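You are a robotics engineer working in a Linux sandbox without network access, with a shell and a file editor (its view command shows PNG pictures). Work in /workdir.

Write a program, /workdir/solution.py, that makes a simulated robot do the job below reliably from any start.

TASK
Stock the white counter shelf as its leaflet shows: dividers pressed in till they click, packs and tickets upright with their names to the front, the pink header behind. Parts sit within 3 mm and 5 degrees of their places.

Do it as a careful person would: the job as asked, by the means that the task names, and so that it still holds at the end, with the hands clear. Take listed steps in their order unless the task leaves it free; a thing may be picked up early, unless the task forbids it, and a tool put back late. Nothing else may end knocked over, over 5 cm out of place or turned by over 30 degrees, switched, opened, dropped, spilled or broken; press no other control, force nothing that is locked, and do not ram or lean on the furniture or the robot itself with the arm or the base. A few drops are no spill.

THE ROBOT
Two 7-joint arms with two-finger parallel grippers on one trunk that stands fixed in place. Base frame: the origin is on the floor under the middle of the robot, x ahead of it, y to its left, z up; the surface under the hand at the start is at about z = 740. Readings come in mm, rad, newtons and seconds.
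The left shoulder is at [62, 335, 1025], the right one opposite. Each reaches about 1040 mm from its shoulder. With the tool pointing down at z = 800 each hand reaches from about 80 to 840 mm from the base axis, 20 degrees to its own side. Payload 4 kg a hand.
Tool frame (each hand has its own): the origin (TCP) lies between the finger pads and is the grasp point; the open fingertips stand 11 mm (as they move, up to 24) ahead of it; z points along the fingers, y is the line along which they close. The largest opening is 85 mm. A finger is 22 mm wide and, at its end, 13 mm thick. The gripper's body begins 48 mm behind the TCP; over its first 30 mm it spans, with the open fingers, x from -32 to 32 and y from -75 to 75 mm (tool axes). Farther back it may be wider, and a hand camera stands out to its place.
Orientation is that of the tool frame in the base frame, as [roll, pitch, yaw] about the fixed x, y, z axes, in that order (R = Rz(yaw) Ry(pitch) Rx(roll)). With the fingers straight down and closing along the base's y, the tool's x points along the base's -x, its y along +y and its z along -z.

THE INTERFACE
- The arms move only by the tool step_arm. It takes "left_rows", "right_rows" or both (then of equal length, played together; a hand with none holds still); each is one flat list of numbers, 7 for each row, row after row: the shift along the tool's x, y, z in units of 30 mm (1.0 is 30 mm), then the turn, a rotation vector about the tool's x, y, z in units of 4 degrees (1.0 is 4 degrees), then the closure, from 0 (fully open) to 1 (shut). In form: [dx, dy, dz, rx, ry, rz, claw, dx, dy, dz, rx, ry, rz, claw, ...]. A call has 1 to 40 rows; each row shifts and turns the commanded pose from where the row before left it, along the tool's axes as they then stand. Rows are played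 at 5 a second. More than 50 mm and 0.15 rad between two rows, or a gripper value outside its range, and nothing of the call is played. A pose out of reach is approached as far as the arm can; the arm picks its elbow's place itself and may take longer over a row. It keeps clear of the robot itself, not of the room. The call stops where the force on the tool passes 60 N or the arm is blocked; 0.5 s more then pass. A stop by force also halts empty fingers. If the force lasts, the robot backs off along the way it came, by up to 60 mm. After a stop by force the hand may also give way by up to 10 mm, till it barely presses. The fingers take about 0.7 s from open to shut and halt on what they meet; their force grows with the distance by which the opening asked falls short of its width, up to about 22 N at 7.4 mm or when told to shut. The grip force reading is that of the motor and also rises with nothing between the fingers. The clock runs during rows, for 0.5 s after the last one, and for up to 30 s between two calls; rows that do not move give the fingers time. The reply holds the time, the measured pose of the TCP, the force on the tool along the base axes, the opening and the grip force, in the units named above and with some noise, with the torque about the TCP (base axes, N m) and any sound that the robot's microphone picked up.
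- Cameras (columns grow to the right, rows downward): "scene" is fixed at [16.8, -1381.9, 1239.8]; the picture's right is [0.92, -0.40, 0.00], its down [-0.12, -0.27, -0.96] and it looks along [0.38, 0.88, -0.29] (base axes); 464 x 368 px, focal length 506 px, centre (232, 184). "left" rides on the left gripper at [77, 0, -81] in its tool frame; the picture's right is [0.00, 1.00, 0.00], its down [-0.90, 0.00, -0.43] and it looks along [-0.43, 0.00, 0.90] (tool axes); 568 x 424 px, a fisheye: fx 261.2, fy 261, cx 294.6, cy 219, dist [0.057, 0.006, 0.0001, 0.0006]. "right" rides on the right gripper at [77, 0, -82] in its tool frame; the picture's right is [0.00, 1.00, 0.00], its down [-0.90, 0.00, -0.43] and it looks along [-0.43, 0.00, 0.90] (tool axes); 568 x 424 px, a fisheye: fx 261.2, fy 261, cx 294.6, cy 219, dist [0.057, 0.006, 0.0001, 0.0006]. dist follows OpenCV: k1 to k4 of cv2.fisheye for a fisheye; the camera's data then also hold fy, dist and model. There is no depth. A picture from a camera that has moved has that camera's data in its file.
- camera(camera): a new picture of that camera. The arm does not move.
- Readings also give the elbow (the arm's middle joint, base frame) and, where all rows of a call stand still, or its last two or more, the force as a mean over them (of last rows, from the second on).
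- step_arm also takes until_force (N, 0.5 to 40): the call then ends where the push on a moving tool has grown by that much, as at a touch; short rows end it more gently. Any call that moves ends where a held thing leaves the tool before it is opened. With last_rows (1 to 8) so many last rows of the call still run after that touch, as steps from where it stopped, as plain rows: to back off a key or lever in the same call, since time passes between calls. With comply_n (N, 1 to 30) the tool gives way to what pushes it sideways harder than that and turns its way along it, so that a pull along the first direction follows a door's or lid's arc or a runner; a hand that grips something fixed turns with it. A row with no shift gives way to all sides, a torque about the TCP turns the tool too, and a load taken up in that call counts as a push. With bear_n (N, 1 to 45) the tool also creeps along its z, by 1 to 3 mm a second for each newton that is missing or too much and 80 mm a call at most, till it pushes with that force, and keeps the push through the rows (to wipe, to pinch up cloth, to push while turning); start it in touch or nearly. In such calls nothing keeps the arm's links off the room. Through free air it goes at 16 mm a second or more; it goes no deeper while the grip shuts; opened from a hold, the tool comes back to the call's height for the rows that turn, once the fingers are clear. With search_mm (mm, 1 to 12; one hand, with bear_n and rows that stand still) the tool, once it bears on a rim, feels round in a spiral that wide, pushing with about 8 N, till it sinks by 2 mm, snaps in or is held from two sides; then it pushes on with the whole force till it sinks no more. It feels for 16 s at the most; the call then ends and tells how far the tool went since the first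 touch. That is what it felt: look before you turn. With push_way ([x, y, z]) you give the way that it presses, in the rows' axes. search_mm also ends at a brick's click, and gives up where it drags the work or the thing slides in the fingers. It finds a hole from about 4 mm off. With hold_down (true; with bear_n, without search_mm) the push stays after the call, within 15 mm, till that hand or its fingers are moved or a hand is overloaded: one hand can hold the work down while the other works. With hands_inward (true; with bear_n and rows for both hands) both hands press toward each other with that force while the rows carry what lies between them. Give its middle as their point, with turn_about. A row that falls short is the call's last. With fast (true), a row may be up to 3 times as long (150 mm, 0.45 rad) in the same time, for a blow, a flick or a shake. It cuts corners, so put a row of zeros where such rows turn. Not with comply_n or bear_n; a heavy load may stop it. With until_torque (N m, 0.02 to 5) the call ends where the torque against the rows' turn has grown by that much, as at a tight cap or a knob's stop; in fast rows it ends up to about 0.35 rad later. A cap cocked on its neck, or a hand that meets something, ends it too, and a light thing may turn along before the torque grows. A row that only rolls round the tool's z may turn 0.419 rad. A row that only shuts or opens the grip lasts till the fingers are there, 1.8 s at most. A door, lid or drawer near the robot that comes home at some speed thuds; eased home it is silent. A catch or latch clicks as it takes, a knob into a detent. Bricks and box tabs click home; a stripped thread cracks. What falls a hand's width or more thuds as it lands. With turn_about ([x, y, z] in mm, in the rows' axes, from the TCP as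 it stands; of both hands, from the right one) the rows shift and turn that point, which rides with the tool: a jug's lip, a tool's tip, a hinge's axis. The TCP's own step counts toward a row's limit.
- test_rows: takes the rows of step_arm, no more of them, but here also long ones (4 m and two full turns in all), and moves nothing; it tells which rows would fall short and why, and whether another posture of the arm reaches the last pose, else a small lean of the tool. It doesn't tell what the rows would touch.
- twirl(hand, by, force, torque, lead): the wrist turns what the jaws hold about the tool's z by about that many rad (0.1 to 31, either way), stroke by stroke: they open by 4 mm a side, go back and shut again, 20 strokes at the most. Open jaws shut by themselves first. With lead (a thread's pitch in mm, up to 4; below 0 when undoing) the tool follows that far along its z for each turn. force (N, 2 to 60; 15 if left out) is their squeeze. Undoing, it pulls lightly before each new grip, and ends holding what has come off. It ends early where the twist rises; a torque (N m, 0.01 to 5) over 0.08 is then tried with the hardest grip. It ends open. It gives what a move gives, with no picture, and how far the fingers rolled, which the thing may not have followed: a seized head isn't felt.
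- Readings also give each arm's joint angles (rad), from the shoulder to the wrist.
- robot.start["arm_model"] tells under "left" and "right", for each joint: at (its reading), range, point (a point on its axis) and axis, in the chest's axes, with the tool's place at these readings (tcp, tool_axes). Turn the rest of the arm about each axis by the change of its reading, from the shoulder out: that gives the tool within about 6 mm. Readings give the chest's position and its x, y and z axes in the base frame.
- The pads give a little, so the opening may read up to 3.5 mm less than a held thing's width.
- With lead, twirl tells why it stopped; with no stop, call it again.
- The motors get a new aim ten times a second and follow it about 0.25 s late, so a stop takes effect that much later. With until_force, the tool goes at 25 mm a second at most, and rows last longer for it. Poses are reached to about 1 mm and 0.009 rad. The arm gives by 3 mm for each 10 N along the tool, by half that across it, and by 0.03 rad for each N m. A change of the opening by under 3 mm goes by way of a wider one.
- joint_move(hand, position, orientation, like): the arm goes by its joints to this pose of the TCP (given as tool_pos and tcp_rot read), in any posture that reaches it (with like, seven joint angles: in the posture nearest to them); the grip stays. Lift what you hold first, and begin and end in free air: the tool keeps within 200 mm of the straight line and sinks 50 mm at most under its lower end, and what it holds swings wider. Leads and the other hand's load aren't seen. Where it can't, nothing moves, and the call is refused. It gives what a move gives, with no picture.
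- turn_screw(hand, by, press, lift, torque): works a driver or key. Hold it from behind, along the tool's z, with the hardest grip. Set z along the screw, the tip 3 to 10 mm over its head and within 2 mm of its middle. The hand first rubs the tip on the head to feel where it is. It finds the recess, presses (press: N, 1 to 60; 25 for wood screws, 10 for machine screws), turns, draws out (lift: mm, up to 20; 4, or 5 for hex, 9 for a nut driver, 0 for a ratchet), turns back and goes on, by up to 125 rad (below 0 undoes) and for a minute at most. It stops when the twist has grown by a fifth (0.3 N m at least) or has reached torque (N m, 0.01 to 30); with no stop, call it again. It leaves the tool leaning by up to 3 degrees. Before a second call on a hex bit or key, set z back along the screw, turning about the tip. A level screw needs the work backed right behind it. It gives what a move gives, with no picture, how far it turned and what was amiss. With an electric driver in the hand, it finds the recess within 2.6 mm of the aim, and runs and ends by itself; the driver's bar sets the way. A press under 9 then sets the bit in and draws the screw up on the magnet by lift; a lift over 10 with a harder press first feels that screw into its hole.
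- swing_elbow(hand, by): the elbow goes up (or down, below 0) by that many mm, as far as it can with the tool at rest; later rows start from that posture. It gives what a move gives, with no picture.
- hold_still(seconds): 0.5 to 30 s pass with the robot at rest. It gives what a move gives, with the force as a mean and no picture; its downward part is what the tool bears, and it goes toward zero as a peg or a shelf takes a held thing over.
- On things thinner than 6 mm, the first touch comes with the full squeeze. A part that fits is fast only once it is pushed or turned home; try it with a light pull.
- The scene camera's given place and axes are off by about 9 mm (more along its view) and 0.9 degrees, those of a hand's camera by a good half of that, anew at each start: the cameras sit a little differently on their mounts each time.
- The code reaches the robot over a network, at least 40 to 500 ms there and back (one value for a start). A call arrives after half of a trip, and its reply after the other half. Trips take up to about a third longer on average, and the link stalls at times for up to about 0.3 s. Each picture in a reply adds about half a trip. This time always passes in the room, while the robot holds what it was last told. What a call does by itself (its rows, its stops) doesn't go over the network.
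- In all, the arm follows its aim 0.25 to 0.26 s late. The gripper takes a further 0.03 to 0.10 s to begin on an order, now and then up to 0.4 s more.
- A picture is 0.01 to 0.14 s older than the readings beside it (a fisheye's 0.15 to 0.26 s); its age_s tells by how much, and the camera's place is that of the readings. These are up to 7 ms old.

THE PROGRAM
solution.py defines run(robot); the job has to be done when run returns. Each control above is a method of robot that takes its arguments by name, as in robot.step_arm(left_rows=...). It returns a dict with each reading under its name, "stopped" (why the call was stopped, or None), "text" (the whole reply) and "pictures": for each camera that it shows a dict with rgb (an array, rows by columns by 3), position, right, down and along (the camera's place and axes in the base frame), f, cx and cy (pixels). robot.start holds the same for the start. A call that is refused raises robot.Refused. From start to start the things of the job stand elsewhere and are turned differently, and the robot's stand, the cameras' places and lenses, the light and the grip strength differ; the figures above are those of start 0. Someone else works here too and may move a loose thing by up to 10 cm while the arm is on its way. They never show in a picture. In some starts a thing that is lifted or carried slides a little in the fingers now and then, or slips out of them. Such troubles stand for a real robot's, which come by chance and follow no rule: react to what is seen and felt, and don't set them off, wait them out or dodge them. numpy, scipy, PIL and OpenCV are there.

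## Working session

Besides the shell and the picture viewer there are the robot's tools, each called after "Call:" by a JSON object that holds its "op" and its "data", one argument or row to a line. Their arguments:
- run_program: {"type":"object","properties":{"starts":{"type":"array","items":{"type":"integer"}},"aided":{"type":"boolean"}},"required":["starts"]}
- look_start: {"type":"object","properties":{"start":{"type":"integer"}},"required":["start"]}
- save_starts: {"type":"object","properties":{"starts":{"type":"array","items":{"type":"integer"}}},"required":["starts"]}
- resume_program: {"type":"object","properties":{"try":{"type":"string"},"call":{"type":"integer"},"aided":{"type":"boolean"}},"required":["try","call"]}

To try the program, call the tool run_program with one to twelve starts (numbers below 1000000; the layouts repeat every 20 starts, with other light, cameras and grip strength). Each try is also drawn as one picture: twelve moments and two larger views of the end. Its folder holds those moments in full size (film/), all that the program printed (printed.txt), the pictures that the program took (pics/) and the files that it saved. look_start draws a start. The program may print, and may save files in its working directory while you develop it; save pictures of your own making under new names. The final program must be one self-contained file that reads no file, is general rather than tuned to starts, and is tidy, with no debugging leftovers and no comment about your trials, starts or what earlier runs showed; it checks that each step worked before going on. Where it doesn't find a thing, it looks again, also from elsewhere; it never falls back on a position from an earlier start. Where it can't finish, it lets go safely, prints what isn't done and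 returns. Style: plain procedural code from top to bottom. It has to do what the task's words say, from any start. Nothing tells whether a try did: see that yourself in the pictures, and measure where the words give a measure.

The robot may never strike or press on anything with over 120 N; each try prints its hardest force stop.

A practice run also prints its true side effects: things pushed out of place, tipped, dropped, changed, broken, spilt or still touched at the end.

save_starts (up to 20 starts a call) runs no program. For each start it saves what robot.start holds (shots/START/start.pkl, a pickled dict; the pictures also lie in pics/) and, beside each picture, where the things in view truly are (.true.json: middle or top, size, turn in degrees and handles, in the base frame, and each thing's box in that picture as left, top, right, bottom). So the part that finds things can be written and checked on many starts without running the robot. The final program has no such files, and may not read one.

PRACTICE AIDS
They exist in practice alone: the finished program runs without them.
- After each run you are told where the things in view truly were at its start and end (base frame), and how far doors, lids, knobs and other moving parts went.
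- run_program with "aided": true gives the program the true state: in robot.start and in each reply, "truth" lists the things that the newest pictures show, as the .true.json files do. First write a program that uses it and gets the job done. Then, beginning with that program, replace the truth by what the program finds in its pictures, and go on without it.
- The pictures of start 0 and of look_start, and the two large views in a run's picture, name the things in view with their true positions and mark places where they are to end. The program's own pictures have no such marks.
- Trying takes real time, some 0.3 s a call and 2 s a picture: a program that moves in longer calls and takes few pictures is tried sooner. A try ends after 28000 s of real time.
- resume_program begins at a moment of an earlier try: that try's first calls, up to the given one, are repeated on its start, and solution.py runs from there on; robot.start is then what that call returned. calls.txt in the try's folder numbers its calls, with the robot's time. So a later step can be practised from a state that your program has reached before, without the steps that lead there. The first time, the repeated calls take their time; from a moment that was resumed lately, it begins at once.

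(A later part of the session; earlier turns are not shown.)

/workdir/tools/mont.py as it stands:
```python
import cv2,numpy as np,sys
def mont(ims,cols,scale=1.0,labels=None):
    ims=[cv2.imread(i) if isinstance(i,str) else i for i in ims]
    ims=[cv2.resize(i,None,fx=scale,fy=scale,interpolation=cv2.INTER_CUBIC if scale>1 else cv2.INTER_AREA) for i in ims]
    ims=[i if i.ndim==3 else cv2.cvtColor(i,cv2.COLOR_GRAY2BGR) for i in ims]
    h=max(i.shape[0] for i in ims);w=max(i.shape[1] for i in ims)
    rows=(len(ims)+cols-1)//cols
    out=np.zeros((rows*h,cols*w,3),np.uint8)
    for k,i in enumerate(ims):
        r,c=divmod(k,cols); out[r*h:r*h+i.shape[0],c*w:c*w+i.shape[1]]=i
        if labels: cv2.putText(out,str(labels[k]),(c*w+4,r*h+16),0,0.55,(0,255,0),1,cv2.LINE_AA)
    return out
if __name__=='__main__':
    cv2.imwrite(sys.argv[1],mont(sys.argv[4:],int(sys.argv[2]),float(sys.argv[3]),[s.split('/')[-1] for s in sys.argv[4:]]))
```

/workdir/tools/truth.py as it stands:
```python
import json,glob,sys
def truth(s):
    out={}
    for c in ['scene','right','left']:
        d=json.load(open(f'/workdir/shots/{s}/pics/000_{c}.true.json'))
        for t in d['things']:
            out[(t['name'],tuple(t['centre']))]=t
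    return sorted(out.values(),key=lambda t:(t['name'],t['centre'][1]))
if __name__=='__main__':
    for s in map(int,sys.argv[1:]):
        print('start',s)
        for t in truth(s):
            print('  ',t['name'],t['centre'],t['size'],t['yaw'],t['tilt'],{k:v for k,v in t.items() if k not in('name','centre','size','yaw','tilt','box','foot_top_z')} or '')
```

View /workdir/view/a.png

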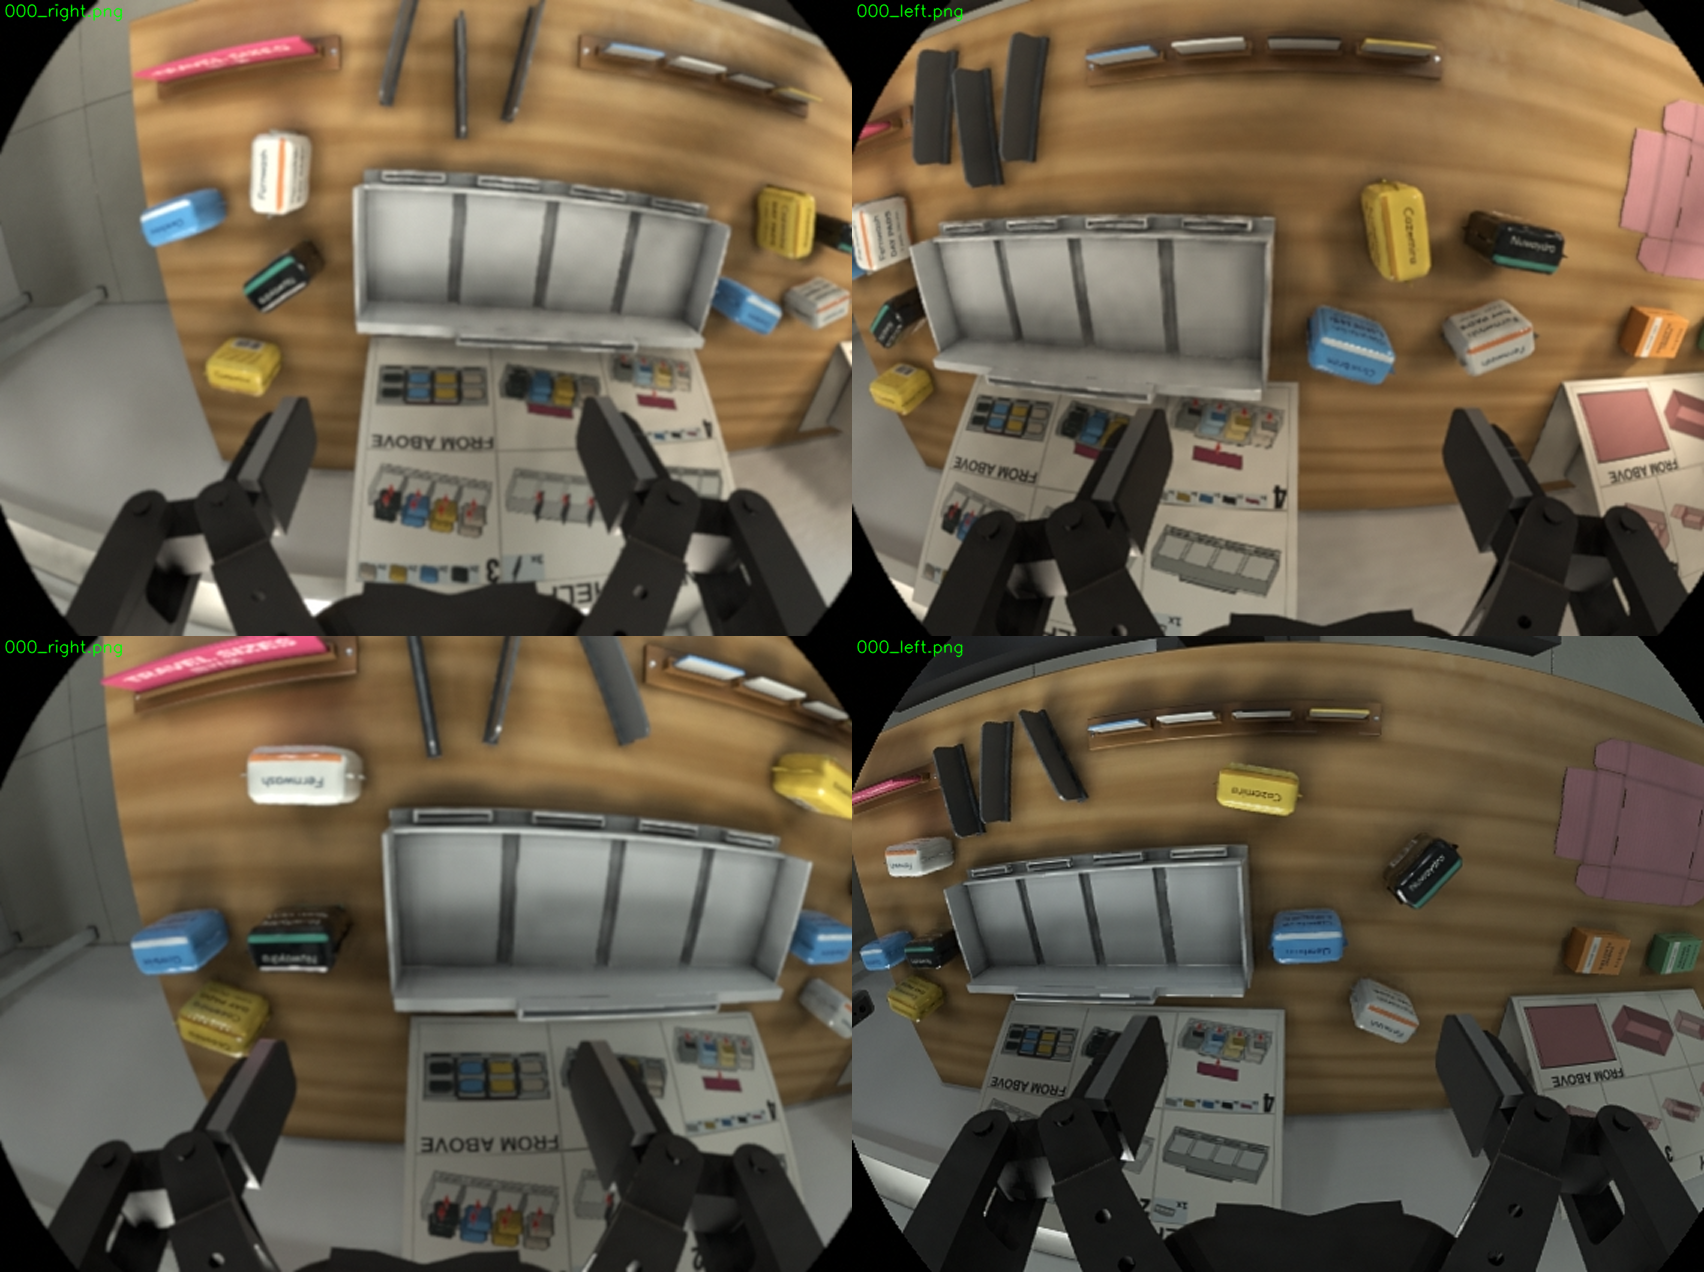

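View /workdir/view/b.png

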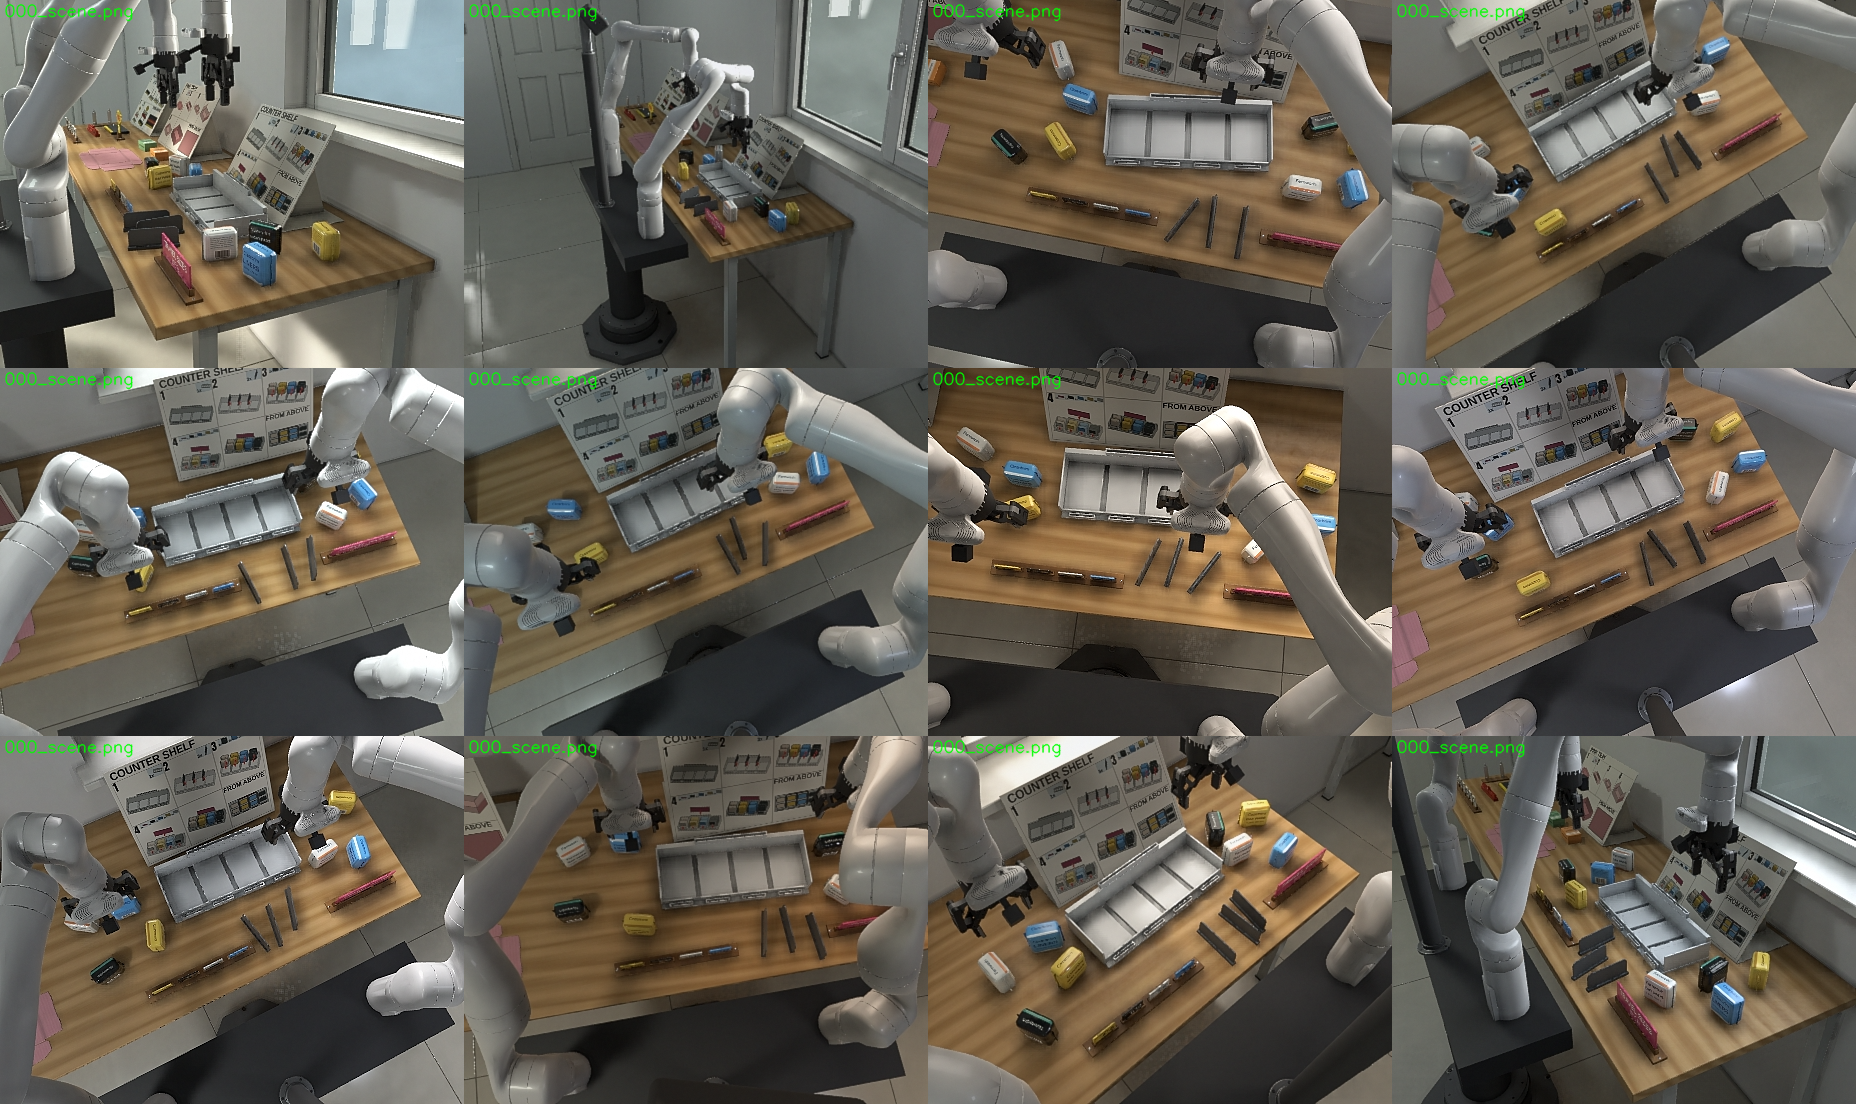

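```bash
cd /workdir; python3 - <<'E'
import sys; sys.path.insert(0,'tools')
from truth import truth
import collections,numpy as np,pickle
for s in range(20):
    T=truth(s)
    g=lambda n:[t for t in T if n in t['name']]
    h=g('header'); sh=g('shelf')[0]
    d=pickle.load(open(f'shots/{s}/start.pkl','rb'))
    print(s,'hdr',h[0]['centre'][:2] if h else None,h[0]['yaw'] if h else None,'shelf',sh['centre'],sh['yaw'],'div',[(t['centre'][:2],t['yaw']) for t in g('divider')], 'tick',[t['name'][:3] for t in sorted(g('ticket'),key=lambda t:t['centre'][1])],set(t['name'] for t in T if not any(k in t['name'] for k in('travel','lane','header','shelf'))))
    print('     ',[(t['name'][:3],int(t['centre'][0]),int(t['centre'][1]),int(t['yaw'])) for t in g('pack')])
    print('     ',d['left_tool_pos'],d['right_tool_pos'],d['chest position'],[ (round(p['f']),p['cx'],p['cy'],p['rgb'].shape[:2]) for p in d['pictures'].values()])
E
python3 tools/mont.py view/a.png 4 0.85 shots/{2..17}/pics/000_right.png
```

```text
0 hdr [292.0, -475.0] -90.0 shelf [505.0, -152.0, 785.0] -93.0 div [([325.0, -245.0], -89.0), ([307.0, -185.0], -103.0)] tick ['blu', 'whi', 'bla', 'yel'] set()
      [('bla', 521, -431, -60), ('bla', 444, 268, 85), ('blu', 447, -547, -80), ('blu', 552, 118, -108), ('whi', 412, -422, 171), ('whi', 542, 261, -68), ('yel', 634, -508, 81), ('yel', 440, 152, 13)]
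      [454.4, 70.3, 1028.1] [476.4, -261.7, 1077.2] [0.1, 0.2, 1024.9] [(506, 232.0, 184.0, (368, 464)), (261, 294.6, 219.0, (424, 568)), (261, 294.6, 219.0, (424, 568))]
1 hdr [292.0, -425.0] -90.0 shelf [503.0, -94.0, 785.0] -90.0 div [([312.0, -197.0], -101.0), ([306.0, -114.0], -66.0)] tick ['blu', 'whi', 'bla', 'yel'] set()
      [('bla', 529, -371, -90), ('bla', 444, 289, 139), ('blu', 531, -500, -87), ('blu', 522, 168, -87), ('whi', 394, -350, -96), ('whi', 621, 264, -115), ('yel', 617, -472, -109), ('yel', 364, 120, -100)]
      [432.7, 155.9, 1098.9] [482.3, -250.7, 1007.7] [0.1, -0.1, 1024.9] [(506, 232.0, 184.0, (368, 464)), (261, 294.6, 219.0, (424, 568)), (261, 294.6, 219.0, (424, 568))]
2 hdr [292.0, -375.0] -90.0 shelf [497.0, -57.0, 785.0] -82.0 div [([303.0, -149.0], -88.0), ([294.0, -80.0], -117.0)] tick ['blu', 'whi', 'bla', 'yel'] set()
      [('bla', 575, -364, -66), ('bla', 385, 355, -124), ('blu', 435, -452, 20), ('blu', 536, 217, -100), ('whi', 414, -338, -90), ('whi', 630, 287, -151), ('yel', 565, -460, 3), ('yel', 421, 239, 44)]
      [468.9, 274.8, 1083.2] [529.7, -120.3, 1016.4] [0.0, -0.0, 1024.9] [(478, 232.0, 184.0, (368, 464)), (261, 294.6, 219.0, (424, 568)), (261, 294.6, 219.0, (424, 568))]
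3 hdr [342.0, -475.0] -90.0 shelf [574.0, -143.0, 785.0] -89.0 div [([402.0, -254.0], -101.0), ([353.0, -184.0], -92.0)] tick ['blu', 'whi', 'bla', 'yel'] set()
      [('bla', 623, -405, 104), ('bla', 475, 278, -134), ('blu', 600, -523, -94), ('blu', 531, 148, -58), ('whi', 480, -413, -105), ('whi', 681, 212, -87), ('yel', 701, -479, 79), ('yel', 399, 118, -88)]
      [435.5, 147.6, 1069.3] [479.6, -256.2, 1035.9] [-0.1, 0.1, 1025.0] [(409, 232.0, 184.0, (368, 464)), (261, 294.6, 219.0, (424, 568)), (261, 294.6, 219.0, (424, 568))]
4 hdr [392.0, -425.0] -90.0 shelf [568.0, -91.0, 785.0] -90.0 div [([393.0, -218.0], -91.0), ([382.0, -100.0], -80.0)] tick ['blu', 'whi', 'bla', 'yel'] set()
      [('bla', 627, -351, -68), ('bla', 544, 311, 65), ('blu', 536, -483, 18), ('blu', 644, 167, -97), ('whi', 497, -373, -134), ('whi', 640, 285, -116), ('yel', 648, -470, 73), ('yel', 479, 175, 145)]
      [438.4, 138.8, 1045.6] [479.7, -255.4, 1069.6] [0.1, -0.0, 1024.8] [(415, 232.0, 184.0, (368, 464)), (261, 294.6, 219.0, (424, 568)), (261, 294.6, 219.0, (424, 568))]
5 hdr [392.0, -425.0] -90.0 shelf [589.0, -113.0, 785.0] -88.0 div [([425.0, -207.0], -96.0), ([394.0, -163.0], -85.0)] tick ['blu', 'whi', 'bla', 'yel'] set()
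      [('bla', 717, -404, -65), ('bla', 450, 307, -152), ('blu', 519, -493, 164), ('blu', 680, 202, -114), ('whi', 515, -385, -116), ('whi', 656, 323, -101), ('yel', 625, -417, 84), ('yel', 530, 180, -84)]
      [417.3, 193.1, 1092.4] [509.3, -189.3, 1026.7] [-0.0, -0.0, 1024.9] [(403, 232.0, 184.0, (368, 464)), (261, 294.6, 219.0, (424, 568)), (261, 294.6, 219.0, (424, 568))]
6 hdr [392.0, -425.0] -90.0 shelf [610.0, -97.0, 785.0] -88.0 div [([446.0, -190.0], -102.0), ([439.0, -128.0], -110.0)] tick ['blu', 'whi', 'bla', 'yel'] set()
      [('bla', 625, -373, -70), ('bla', 547, 313, 115), ('blu', 567, -516, -91), ('blu', 615, 198, -94), ('whi', 501, -383, -39), ('whi', 678, 326, -116), ('yel', 684, -509, 77), ('yel', 527, 187, -65)]
      [436.1, 146.5, 1059.5] [498.3, -217.3, 1032.0] [-0.1, 0.1, 1024.7] [(493, 232.0, 184.0, (368, 464)), (261, 294.6, 219.0, (424, 568)), (261, 294.6, 219.0, (424, 568))]
7 hdr [292.0, -425.0] -90.0 shelf [481.0, -108.0, 785.0] -90.0 div [([307.0, -188.0], -78.0), ([287.0, -133.0], -101.0)] tick ['blu', 'whi', 'bla', 'yel'] set()
      [('bla', 593, -382, -115), ('bla', 453, 275, 91), ('blu', 430, -511, 72), ('blu', 540, 195, -72), ('whi', 397, -395, 141), ('whi', 639, 264, -108), ('yel', 549, -498, 98), ('yel', 355, 163, 92)]
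      [421.0, 184.9, 1099.0] [505.4, -199.8, 1018.9] [0.1, 0.1, 1024.6] [(408, 232.0, 184.0, (368, 464)), (261, 294.6, 219.0, (424, 568)), (261, 294.6, 219.0, (424, 568))]
8 hdr [342.0, -425.0] -90.0 shelf [560.0, -108.0, 785.0] -93.0 div [([363.0, -154.0], -99.0), ([366.0, -96.0], -79.0)] tick ['blu', 'whi', 'bla', 'yel'] set()
      [('bla', 613, -370, -89), ('bla', 442, 309, 101), ('blu', 444, -467, 165), ('blu', 589, 200, 87), ('whi', 484, -373, -82), ('whi', 601, 321, -124), ('yel', 605, -502, 59), ('yel', 476, 155, 162)]
      [507.0, 195.5, 1043.9] [490.8, -233.5, 1027.9] [-0.1, -0.2, 1024.8] [(415, 232.0, 184.0, (368, 464)), (261, 294.6, 219.0, (424, 568)), (261, 294.6, 219.0, (424, 568))]
9 hdr [292.0, -475.0] -90.0 shelf [491.0, -150.0, 785.0] -94.0 div [([314.0, -260.0], -89.0), ([315.0, -199.0], -103.0)] tick ['blu', 'whi', 'bla', 'yel'] set()
      [('bla', 518, -418, 90), ('bla', 453, 280, 91), ('blu', 371, -535, -87), ('blu', 622, 119, -102), ('whi', 389, -416, -133), ('whi', 616, 258, -68), ('yel', 660, -554, 81), ('yel', 387, 113, -103)]
      [537.8, 79.0, 997.9] [503.8, -373.3, 1004.7] [0.0, 0.1, 1024.7] [(459, 232.0, 184.0, (368, 464)), (261, 294.6, 219.0, (424, 568)), (261, 294.6, 219.0, (424, 568))]
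10 hdr [292.0, -425.0] -90.0 shelf [494.0, -97.0, 785.0] -88.0 div [([292.0, -212.0], -86.0), ([291.0, -133.0], -90.0)] tick ['blu', 'whi', 'bla', 'yel'] set()
      [('bla', 543, -369, -33), ('bla', 384, 296, 25), ('blu', 372, -454, -80), ('blu', 557, 165, -116), ('whi', 452, -363, -98), ('whi', 548, 295, 4), ('yel', 514, -494, -123), ('yel', 454, 169, -76)]
      [488.6, 238.2, 1017.6] [488.9, -237.4, 1020.5] [-0.0, -0.0, 1024.8] [(466, 232.0, 184.0, (368, 464)), (261, 294.6, 219.0, (424, 568)), (261, 294.6, 219.0, (424, 568))]
11 hdr [292.0, -525.0] -90.0 shelf [506.0, -199.0, 785.0] -90.0 div [([286.0, -287.0], -70.0), ([342.0, -206.0], -76.0)] tick ['blu', 'whi', 'bla', 'yel'] set()
      [('bla', 530, -483, -166), ('bla', 406, 169, 86), ('blu', 499, -581, -86), ('blu', 509, 109, 136), ('whi', 386, -471, -70), ('whi', 615, 172, -58), ('yel', 642, -522, -133), ('yel', 377, 22, -80)]
      [375.0, 28.0, 1019.0] [505.5, -454.2, 1036.1] [-0.0, 0.1, 1024.9] [(506, 232.0, 184.0, (368, 464)), (261, 294.6, 219.0, (424, 568)), (261, 294.6, 219.0, (424, 568))]
12 hdr [392.0, -525.0] -90.0 shelf [595.0, -205.0, 785.0] -90.0 div [([419.0, -313.0], -96.0), ([408.0, -254.0], -79.0)] tick ['blu', 'whi', 'bla', 'yel'] set()
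      [('bla', 649, -474, 153), ('bla', 541, 185, 89), ('blu', 539, -598, -85), ('blu', 666, 105, -94), ('whi', 482, -479, -95), ('whi', 746, 161, -63), ('yel', 631, -625, 108), ('yel', 523, 68, -34)]
      [449.2, 97.6, 1060.1] [512.9, -356.2, 1021.4] [0.3, 0.1, 1024.9] [(506, 232.0, 184.0, (368, 464)), (261, 294.6, 219.0, (424, 568)), (261, 294.6, 219.0, (424, 568))]
13 hdr [292.0, -475.0] -90.0 shelf [519.0, -164.0, 785.0] -93.0 div [([339.0, -232.0], -78.0), ([293.0, -157.0], -86.0)] tick ['blu', 'whi', 'bla', 'yel'] set()
      [('bla', 502, -429, -89), ('bla', 367, 251, 72), ('blu', 434, -541, -111), ('blu', 526, 127, -66), ('whi', 407, -430, -37), ('whi', 487, 229, 176), ('yel', 549, -523, 3), ('yel', 383, 137, -92)]
      [515.4, 171.6, 1026.8] [440.1, -319.2, 1053.3] [0.0, 0.0, 1024.8] [(459, 232.0, 184.0, (368, 464)), (261, 294.6, 219.0, (424, 568)), (261, 294.6, 219.0, (424, 568))]
14 hdr [392.0, -425.0] -90.0 shelf [623.0, -103.0, 785.0] -90.0 div [([420.0, -157.0], -87.0), ([450.0, -95.0], -74.0)] tick ['blu', 'whi', 'bla', 'yel'] set()
      [('bla', 620, -375, 90), ('bla', 482, 297, 87), ('blu', 512, -477, -8), ('blu', 586, 195, -124), ('whi', 488, -345, -107), ('whi', 760, 236, -87), ('yel', 712, -377, 55), ('yel', 465, 132, -77)]
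      [426.6, 171.2, 1078.6] [428.3, -167.5, 1098.3] [0.1, 0.0, 1024.9] [(506, 232.0, 184.0, (368, 464)), (261, 294.6, 219.0, (424, 568)), (261, 294.6, 219.0, (424, 568))]
15 hdr [292.0, -425.0] -90.0 shelf [490.0, -112.0, 785.0] -97.0 div [([284.0, -173.0], -95.0), ([303.0, -110.0], -96.0)] tick ['blu', 'whi', 'bla', 'yel'] set()
      [('bla', 507, -375, -82), ('bla', 370, 288, 82), ('blu', 528, -480, -80), ('blu', 545, 170, 83), ('whi', 411, -380, -111), ('whi', 455, 324, -55), ('yel', 644, -423, 72), ('yel', 408, 180, -121)]
      [433.7, 152.2, 1084.7] [411.7, -205.1, 1088.0] [0.2, 0.1, 1024.9] [(506, 232.0, 184.0, (368, 464)), (261, 294.6, 219.0, (424, 568)), (261, 294.6, 219.0, (424, 568))]
16 hdr [292.0, -375.0] -90.0 shelf [495.0, -55.0, 785.0] -90.0 div [([292.0, -137.0], -81.0), ([317.0, -69.0], -102.0)] tick ['blu', 'whi', 'bla', 'yel'] set()
      [('bla', 652, -341, -94), ('bla', 373, 356, 69), ('blu', 422, -426, -93), ('blu', 510, 250, -82), ('whi', 380, -312, -85), ('whi', 608, 247, -93), ('yel', 561, -462, 78), ('yel', 402, 225, 117)]
      [414.5, 199.5, 1086.2] [445.7, -113.2, 1096.3] [-0.1, 0.1, 1024.8] [(459, 232.0, 184.0, (368, 464)), (261, 294.6, 219.0, (424, 568)), (261, 294.6, 219.0, (424, 568))]
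17 hdr [342.0, -425.0] -90.0 shelf [568.0, -106.0, 785.0] -93.0 div [([343.0, -188.0], -99.0), ([360.0, -108.0], -105.0)] tick ['blu', 'whi', 'bla', 'yel'] set()
      [('bla', 584, -362, 6), ('bla', 438, 275, 109), ('blu', 518, -497, -52), ('blu', 584, 198, -117), ('whi', 437, -378, -122), ('whi', 703, 263, -110), ('yel', 681, -480, 80), ('yel', 427, 153, -101)]
      [512.5, 180.2, 1016.8] [423.4, -179.9, 1097.6] [0.1, -0.0, 1024.7] [(506, 232.0, 184.0, (368, 464)), (261, 294.6, 219.0, (424, 568)), (261, 294.6, 219.0, (424, 568))]
18 hdr [292.0, -425.0] -90.0 shelf [513.0, -107.0, 785.0] -90.0 div [([286.0, -207.0], -94.0), ([311.0, -131.0], -52.0)] tick ['blu', 'whi', 'bla', 'yel'] set()
      [('bla', 603, -399, -71), ('bla', 361, 273, 83), ('blu', 479, -500, -89), ('blu', 503, 158, -101), ('whi', 411, -387, -87), ('whi', 503, 298, -56), ('yel', 585, -503, -161), ('yel', 384, 151, 141)]
      [499.2, 214.8, 1036.3] [488.9, -237.5, 997.4] [0.0, -0.1, 1024.8] [(506, 232.0, 184.0, (368, 464)), (261, 294.6, 219.0, (424, 568)), (261, 294.6, 219.0, (424, 568))]
19 hdr [292.0, -525.0] -90.0 shelf [483.0, -199.0, 785.0] -86.0 div [([307.0, -316.0], -91.0), ([303.0, -260.0], -88.0)] tick ['blu', 'whi', 'bla', 'yel'] set()
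      [('bla', 519, -471, -99), ('bla', 428, 227, 165), ('blu', 424, -603, -61), ('blu', 551, 72, -88), ('whi', 374, -466, -78), ('whi', 644, 148, 57), ('yel', 517, -599, 78), ('yel', 428, 85, -100)]
      [458.9, 29.5, 993.3] [539.9, -442.5, 1006.1] [-0.0, 0.0, 1024.8] [(506, 232.0, 184.0, (368, 464)), (261, 294.6, 219.0, (424, 568)), (261, 294.6, 219.0, (424, 568))]
```

View /workdir/view/a.png

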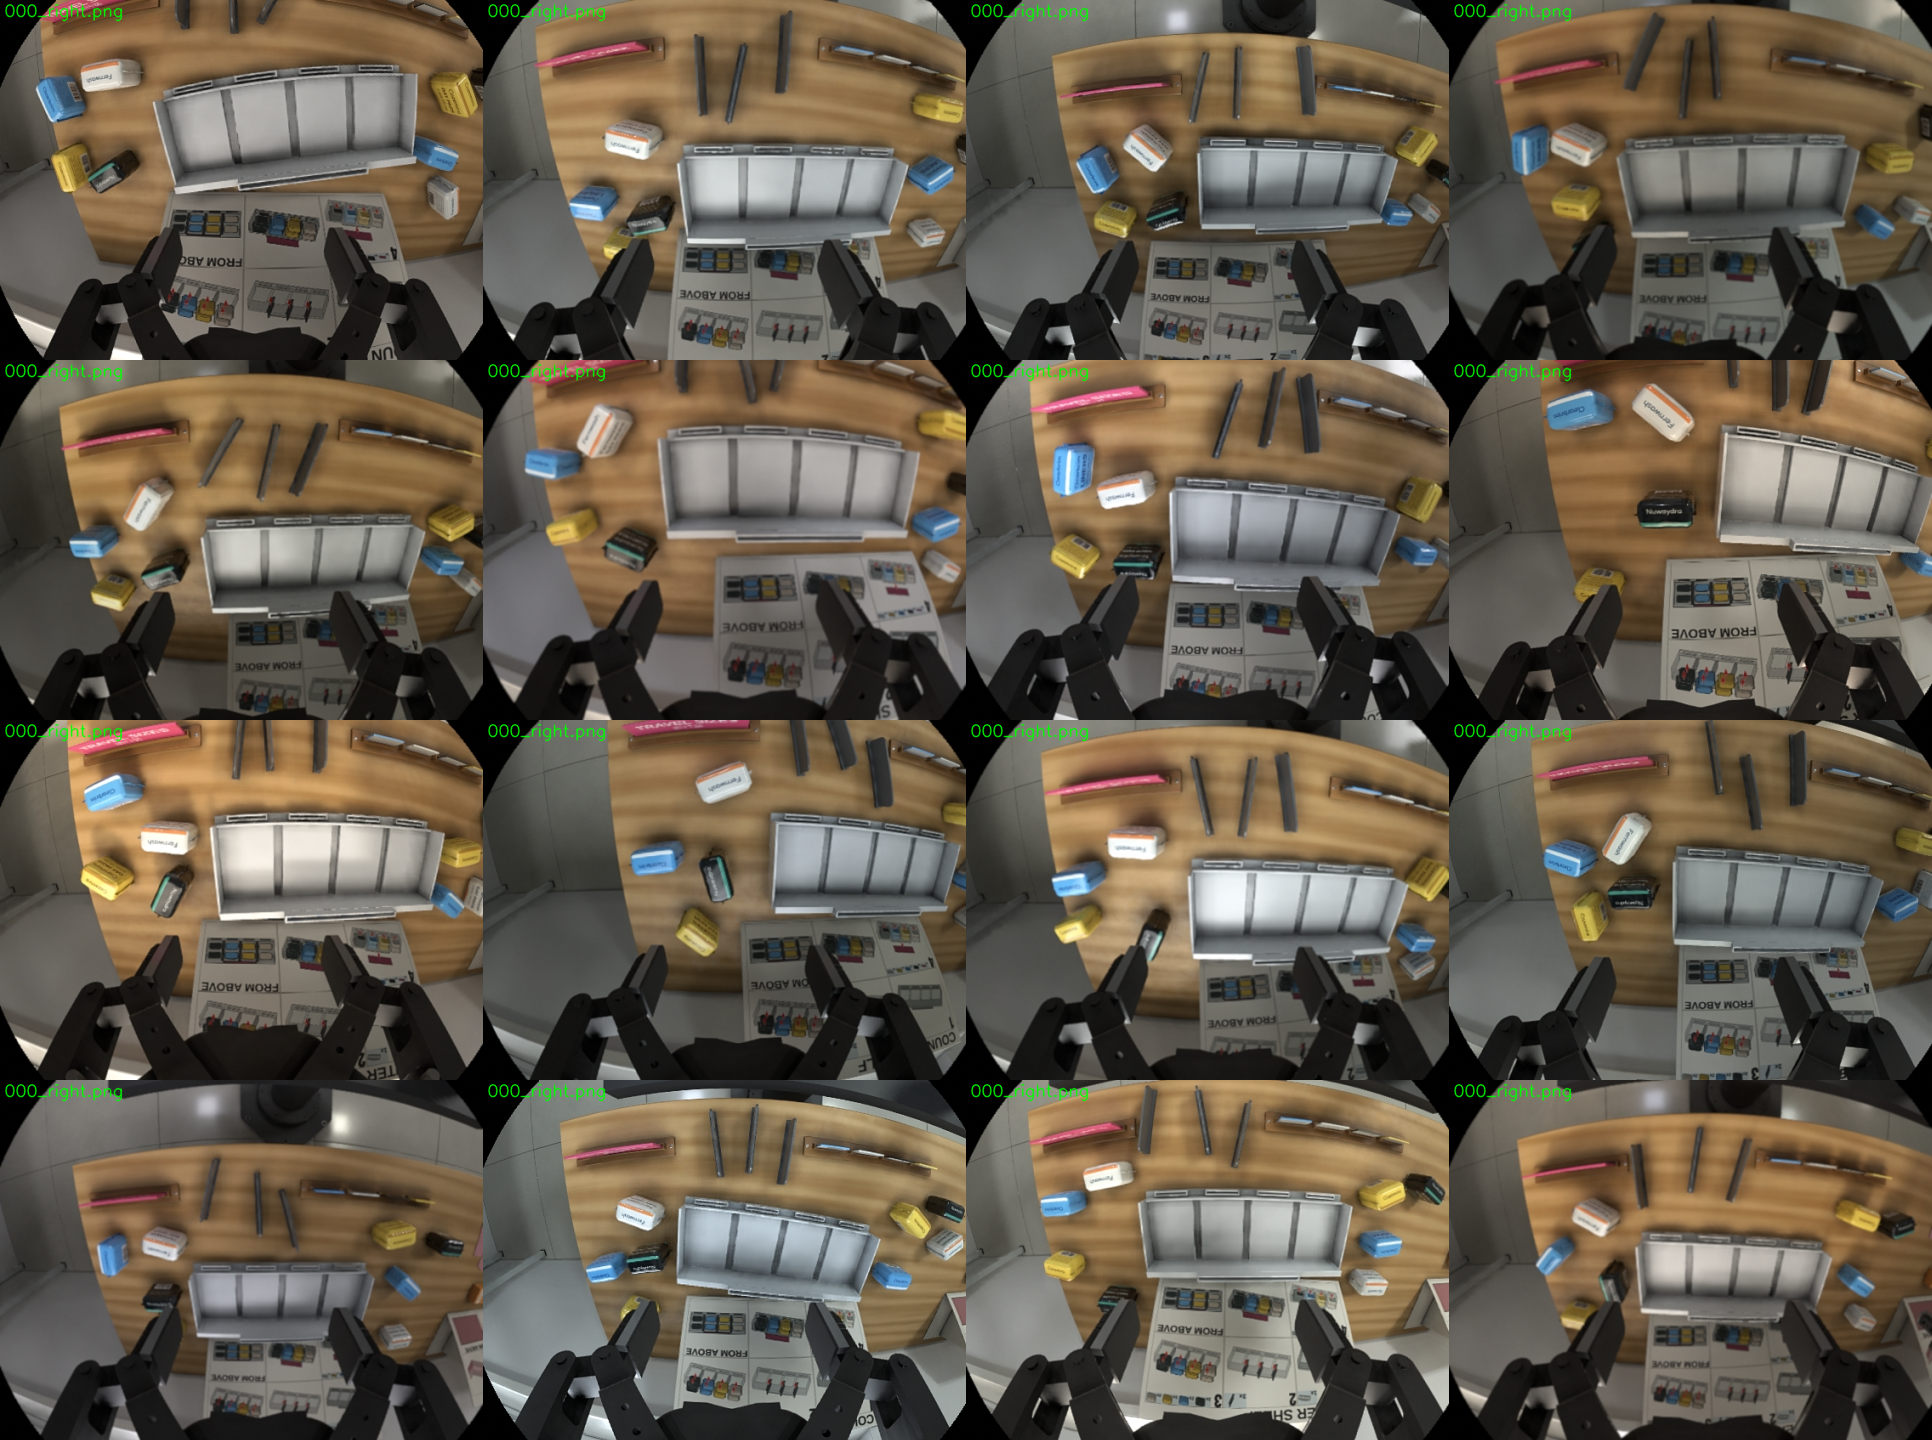

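```bash
cd /workdir; mkdir -p dev; cat > dev/xlib.py <<'E'
import numpy as np, pickle, time
from scipy.spatial.transform import Rotation as Rot
DOWN=np.diag([-1.,1.,-1.])
def Rz(a): return Rot.from_euler('z',a,degrees=True).as_matrix()
def Ry(a): return Rot.from_euler('y',a,degrees=True).as_matrix()
def Rx(a): return Rot.from_euler('x',a,degrees=True).as_matrix()
S={}
LOG=[]
def init(robot):
    S['robot']=robot; S['r']=robot.start; S['claw']={'left':0.,'right':0.}
    S['cmd']={h:pose(h) for h in('left','right')}
def pose(h):
    r=S['r']; return np.array(r[h+'_tool_pos'],float),Rot.from_euler('xyz',r[h+'_tcp_rot']).as_matrix()
def rows_to(h,p,R,claw,step=40,ang=0.13,frm=None):
    p0,R0=frm or pose(h)
    rv=Rot.from_matrix(R0.T@R).as_rotvec()
    n=max(1,int(np.ceil(max(np.linalg.norm(p-p0)/step,np.linalg.norm(rv)/ang))))
    rows=[];Rc=R0
    for i in range(n):
        rows.append(list(Rc.T@(p-p0)/n/30)+list(np.degrees(rv)/n/4)+[claw])
        Rc=Rc@Rot.from_rotvec(rv/n).as_matrix()
    return rows
def call(h,rows,**kw):
    r=S['robot'].step_arm(**{h+'_rows':[float(x) for row in rows for x in row]},**kw); S['r']=r; return r
def move(h,p,R=None,claw=None,step=40,quiet=False,**kw):
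    p=np.array(p,float)
    if R is None: R=pose(h)[1]
    if claw is None: claw=S['claw'][h]
    S['claw'][h]=claw
    rows=rows_to(h,p,R,claw,step)
    for i in range(0,len(rows),40):
        r=call(h,rows[i:i+40],**kw)
    q,Q=pose(h)
    if not quiet: print('move',h,p.round(1),'err',(q-p).round(1),np.degrees(Rot.from_matrix(Q@R.T).as_rotvec()).round(2),'F',r[h+'_ft_force'],'w',r[h+'_gripper_width'],'t',r['t'],r['stopped'],list(r['pictures']))
    return r
def snap(h,tag=''):
    r=S['robot'].camera(camera=h)
    LOG.append(dict(tag=tag,hand=h,pic=r['pictures'][h],reply={k:v for k,v in r.items() if k!='pictures'},last={k:v for k,v in S['r'].items() if k!='pictures'}))
    return r
def campose(eye,target,up=(0,0,1),flip=False):
    """tool pose that puts the camera at eye, looking at target; picture down ~ up vector"""
    eye=np.array(eye,float);a=np.array(target,float)-eye;a/=np.linalg.norm(a)
    d=np.array(up,float);d=d-a*(a@d);d/=np.linalg.norm(d)
    C=np.c_[np.cross(d,a),d,a]
    T=np.array([[0,1,0],[-.9026,0,-.4305],[-.4305,0,.9026]]).T
    R=C@T.T; R=Rot.from_matrix(R).as_matrix()
    return eye-R@np.array([77,0,-81.]),R
def dump():
    pickle.dump(LOG,open('log.pkl','wb'))
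E
cat > dev/x1.py <<'E'
def run(robot):
    init(robot)
    try:
        r=move('left',[400,300,1050],DOWN)
        print(r['text']); print(r.keys())
        h='right'
        move(h,[400,-152,1000],DOWN); r=snap(h,'shelf'); print(r['text'],r.keys())
        for y in (-280,-152,-30):
            p,R=campose([450,y,1030],[660,y,880]); move(h,p,R); snap(h,'leaf')
        for y in (-30,-152,-280):
            p,R=campose([510,y,980],[640,y,830]); move(h,p,R); snap(h,'leaflow')
        move(h,[480,-152,960],DOWN)
        for y in (-280,-152,-30):
            move(h,[500,y,860],DOWN); snap(h,'shelfclose')
        move(h,[400,-152,960],DOWN)
        p,R=campose([300,-152,900],[500,-152,760]); move(h,p,R); snap(h,'front')
        move(h,[400,-152,960],DOWN)
        move(h,[330,-245,850],DOWN); snap(h,'div')
        move(h,[330,-245,900],Rz(90)@DOWN)
        move(h,[330,-330,850],Rz(90)@DOWN); snap(h,'div')
        move(h,[330,-245,900],DOWN)
        move(h,[300,-475,860],DOWN); snap(h,'hdr')
        move(h,[412,-422,870],DOWN); snap(h,'pack')
        move(h,[520,-470,870],DOWN); snap(h,'pack')
        move(h,[400,-352,1000],DOWN)
        h='left'
        move(h,[300,35,900],DOWN); snap(h,'tick')
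        move(h,[300,35,830],DOWN); snap(h,'tick')
        move(h,[450,200,900],DOWN); snap(h,'pack')
    finally:
        dump()
E
cat dev/xlib.py dev/x1.py > solution.py
```

```text
(no output)
```

Call:
{"op": "run_program", "data": {
  "starts": [0],
  "aided": true
}}

```text
start 0: the program ran to its end; ended at 51 s after 45 calls; force stops 0; side effects: none; picture: runs/003_start0/film.png
truly, at the start (base frame, mm): counter shelf middle [505.0, -152.0, 785.0], turned -93.0 degrees; white travel pack middle [542.0, 261.0, 776.0], turned -68.0 degrees; white travel pack middle [412.0, -422.0, 776.0], turned 171.0 degrees; white lane ticket middle [287.0, -2.0, 766.0], turned -90.0 degrees; yellow travel pack middle [634.0, -508.0, 776.0], turned 81.0 degrees; yellow travel pack middle [440.0, 152.0, 776.0], turned 13.0 degrees; yellow lane ticket middle [287.0, 148.0, 766.0], turned -90.0 degrees; blue travel pack middle [447.0, -547.0, 776.0], turned -80.0 degrees; blue travel pack middle [552.0, 118.0, 776.0], turned -108.0 degrees; blue lane ticket middle [287.0, -77.0, 766.0], turned -90.0 degrees; black travel pack middle [444.0, 268.0, 776.0], turned 85.0 degrees; black travel pack middle [521.0, -431.0, 776.0], turned -60.0 degrees; black lane ticket middle [287.0, 73.0, 766.0], turned -90.0 degrees; pink header board middle [292.0, -475.0, 779.0], turned -90.0 degrees; lane divider middle [307.0, -185.0, 766.0], turned -103.0 degrees; lane divider middle [325.0, -245.0, 766.0], turned -89.0 degrees
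truly, at the end (base frame, mm): counter shelf middle [505.0, -152.0, 785.0], turned -93.0 degrees; white travel pack middle [542.0, 261.0, 776.0], turned -68.0 degrees; white travel pack middle [412.0, -422.0, 776.0], turned 171.0 degrees; white lane ticket middle [287.0, -2.0, 766.0], turned -90.0 degrees; yellow travel pack middle [634.0, -508.0, 776.0], turned 81.0 degrees; yellow travel pack middle [440.0, 152.0, 776.0], turned 13.0 degrees; yellow lane ticket middle [287.0, 148.0, 766.0], turned -90.0 degrees; blue travel pack middle [447.0, -547.0, 776.0], turned -80.0 degrees; blue travel pack middle [552.0, 118.0, 776.0], turned -108.0 degrees; blue lane ticket middle [287.0, -77.0, 766.0], turned -90.0 degrees; black travel pack middle [444.0, 268.0, 776.0], turned 85.0 degrees; black travel pack middle [521.0, -431.0, 776.0], turned -60.0 degrees; black lane ticket middle [287.0, 73.0, 766.0], turned -90.0 degrees; pink header board middle [292.0, -475.0, 779.0], turned -90.0 degrees; lane divider middle [307.0, -185.0, 766.0], turned -103.0 degrees; lane divider middle [325.0, -245.0, 766.0], turned -89.0 degrees
 85.1 t 7.2 None []
move right [556.6 -30.  996.4] err [-1.9 -1.5 -1.1] [ 0.02 -0.14 -0.31] F [-0.4, 0.1, 0.1] w 85.1 t 8.5 None []
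move right [605.8 -30.  922.4] err [-0.6  3.3 -0.1] [0.2  0.23 0.37] F [0.8, 0.3, 0.3] w 85.1 t 9.9 None []
move right [ 605.8 -152.   922.4] err [ 1.3 -4.2  1.2] [ 0.31 -0.28 -0.01] F [-0.1, -0.4, 0.1] w 85.1 t 11.4 None []
move right [ 605.8 -280.   922.4] err [ 1.5  0.7 -2.5] [ 0.2  -0.11  0.02] F [-0.2, 0.3, 0.3] w 85.1 t 12.9 None []
move right [ 480. -152.  960.] err [-0.3 -1.  -0.9] [-0.38  0.29 -0.09] F [-0.1, 0.5, -0.3] w 85.1 t 14.8 None []
move right [ 500. -280.  860.] err [-0.9  1.1  3. ] [ 0.09 -0.   -0.15] F [0.2, 0.3, -0.3] w 85.1 t 16.5 None []
move right [ 500. -152.  860.] err [3.4 1.  1. ] [-0.21 -0.11 -0.09] F [0.6, -0.1, -0.2] w 85.1 t 18.1 None []
move right [500. -30. 860.] err [-1.7 -0.9 -3.1] [-0.09 -0.11 -0.21] F [0.2, -0.2, -0.8] w 85.1 t 19.6 None []
move right [ 400. -152.  960.] err [-3.  -1.   3.2] [0.21 0.23 0.38] F [-0.2, -0.1, -0.6] w 85.1 t 21.5 None []
move right [ 406.9 -152.   867.4] err [ 0.4  2.  -2.1] [-0.08  0.12 -0.25] F [0.3, -0.3, -0.2] w 85.1 t 23.3 None []
move right [ 400. -152.  960.] err [ 1.3 -2.   1.7] [ 0.32 -0.4   0.61] F [0.2, 0.4, 0.1] w 85.1 t 25.4 None []
move right [ 330. -245.  850.] err [-0.2  0.9 -0.2] [-0.03  0.   -0.32] F [0.3, -0.4, 0.1] w 85.1 t 27.2 None []
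move right [ 330. -245.  900.] err [ 0.2 -1.6 -0.7] [-0.11  0.21  0.1 ] F [-0.8, -0.1, -0.4] w 85.1 t 30.5 None []
move right [ 330. -330.  850.] err [ 0.7 -0.2  2.4] [ 0.17  0.03 -0.01] F [0.0, 0.6, -0.2] w 85.1 t 31.7 None []
move right [ 330. -245.  900.] err [ 0.   0.7 -1.8] [-0.44 -0.11  0.02] F [0.2, 1.3, -0.1] w 85.1 t 35.0 None []
move right [ 300. -475.  860.] err [ 1.3 -1.   1.6] [ 0.09  0.06 -0.03] F [0.0, 0.6, 0.0] w 85.1 t 37.6 None []
move right [ 412. -422.  870.] err [-4.   0.9 -1.6] [ 0.09  0.06 -0.03] F [0.3, 0.3, -0.2] w 85.1 t 39.9 None []
move right [ 520. -470.  870.] err [ 3.6  0.3 -0.9] [ 0.09  0.29 -0.03] F [-0.6, -0.2, 0.1] w 85.1 t 41.6 None []
move right [ 400. -352. 1000.] err [-0.5 -0.5 -2.2] [-0.21 -0.29 -0.09] F [0.5, -0.1, -0.3] w 85.1 t 44.3 None []
move left [300.  35. 900.] err [-0.7  0.6  1. ] [-0.02  0.   -0.02] F [-0.2, -0.5, -0.2] w 85.1 t 47.2 None []
move left [300.  35. 830.] err [-1.2  2.8  0.2] [ 0.09  0.11 -0.02] F [-0.7, 0.3, -0.2] w 85.1 t 48.4 None []
move left [450. 200. 900.] err [ 1.8 -2.6 -5.4] [-0.02  0.   -0.02] F [-0.1, 0.4, 0.0] w 85.1 t 51.0 None []
```

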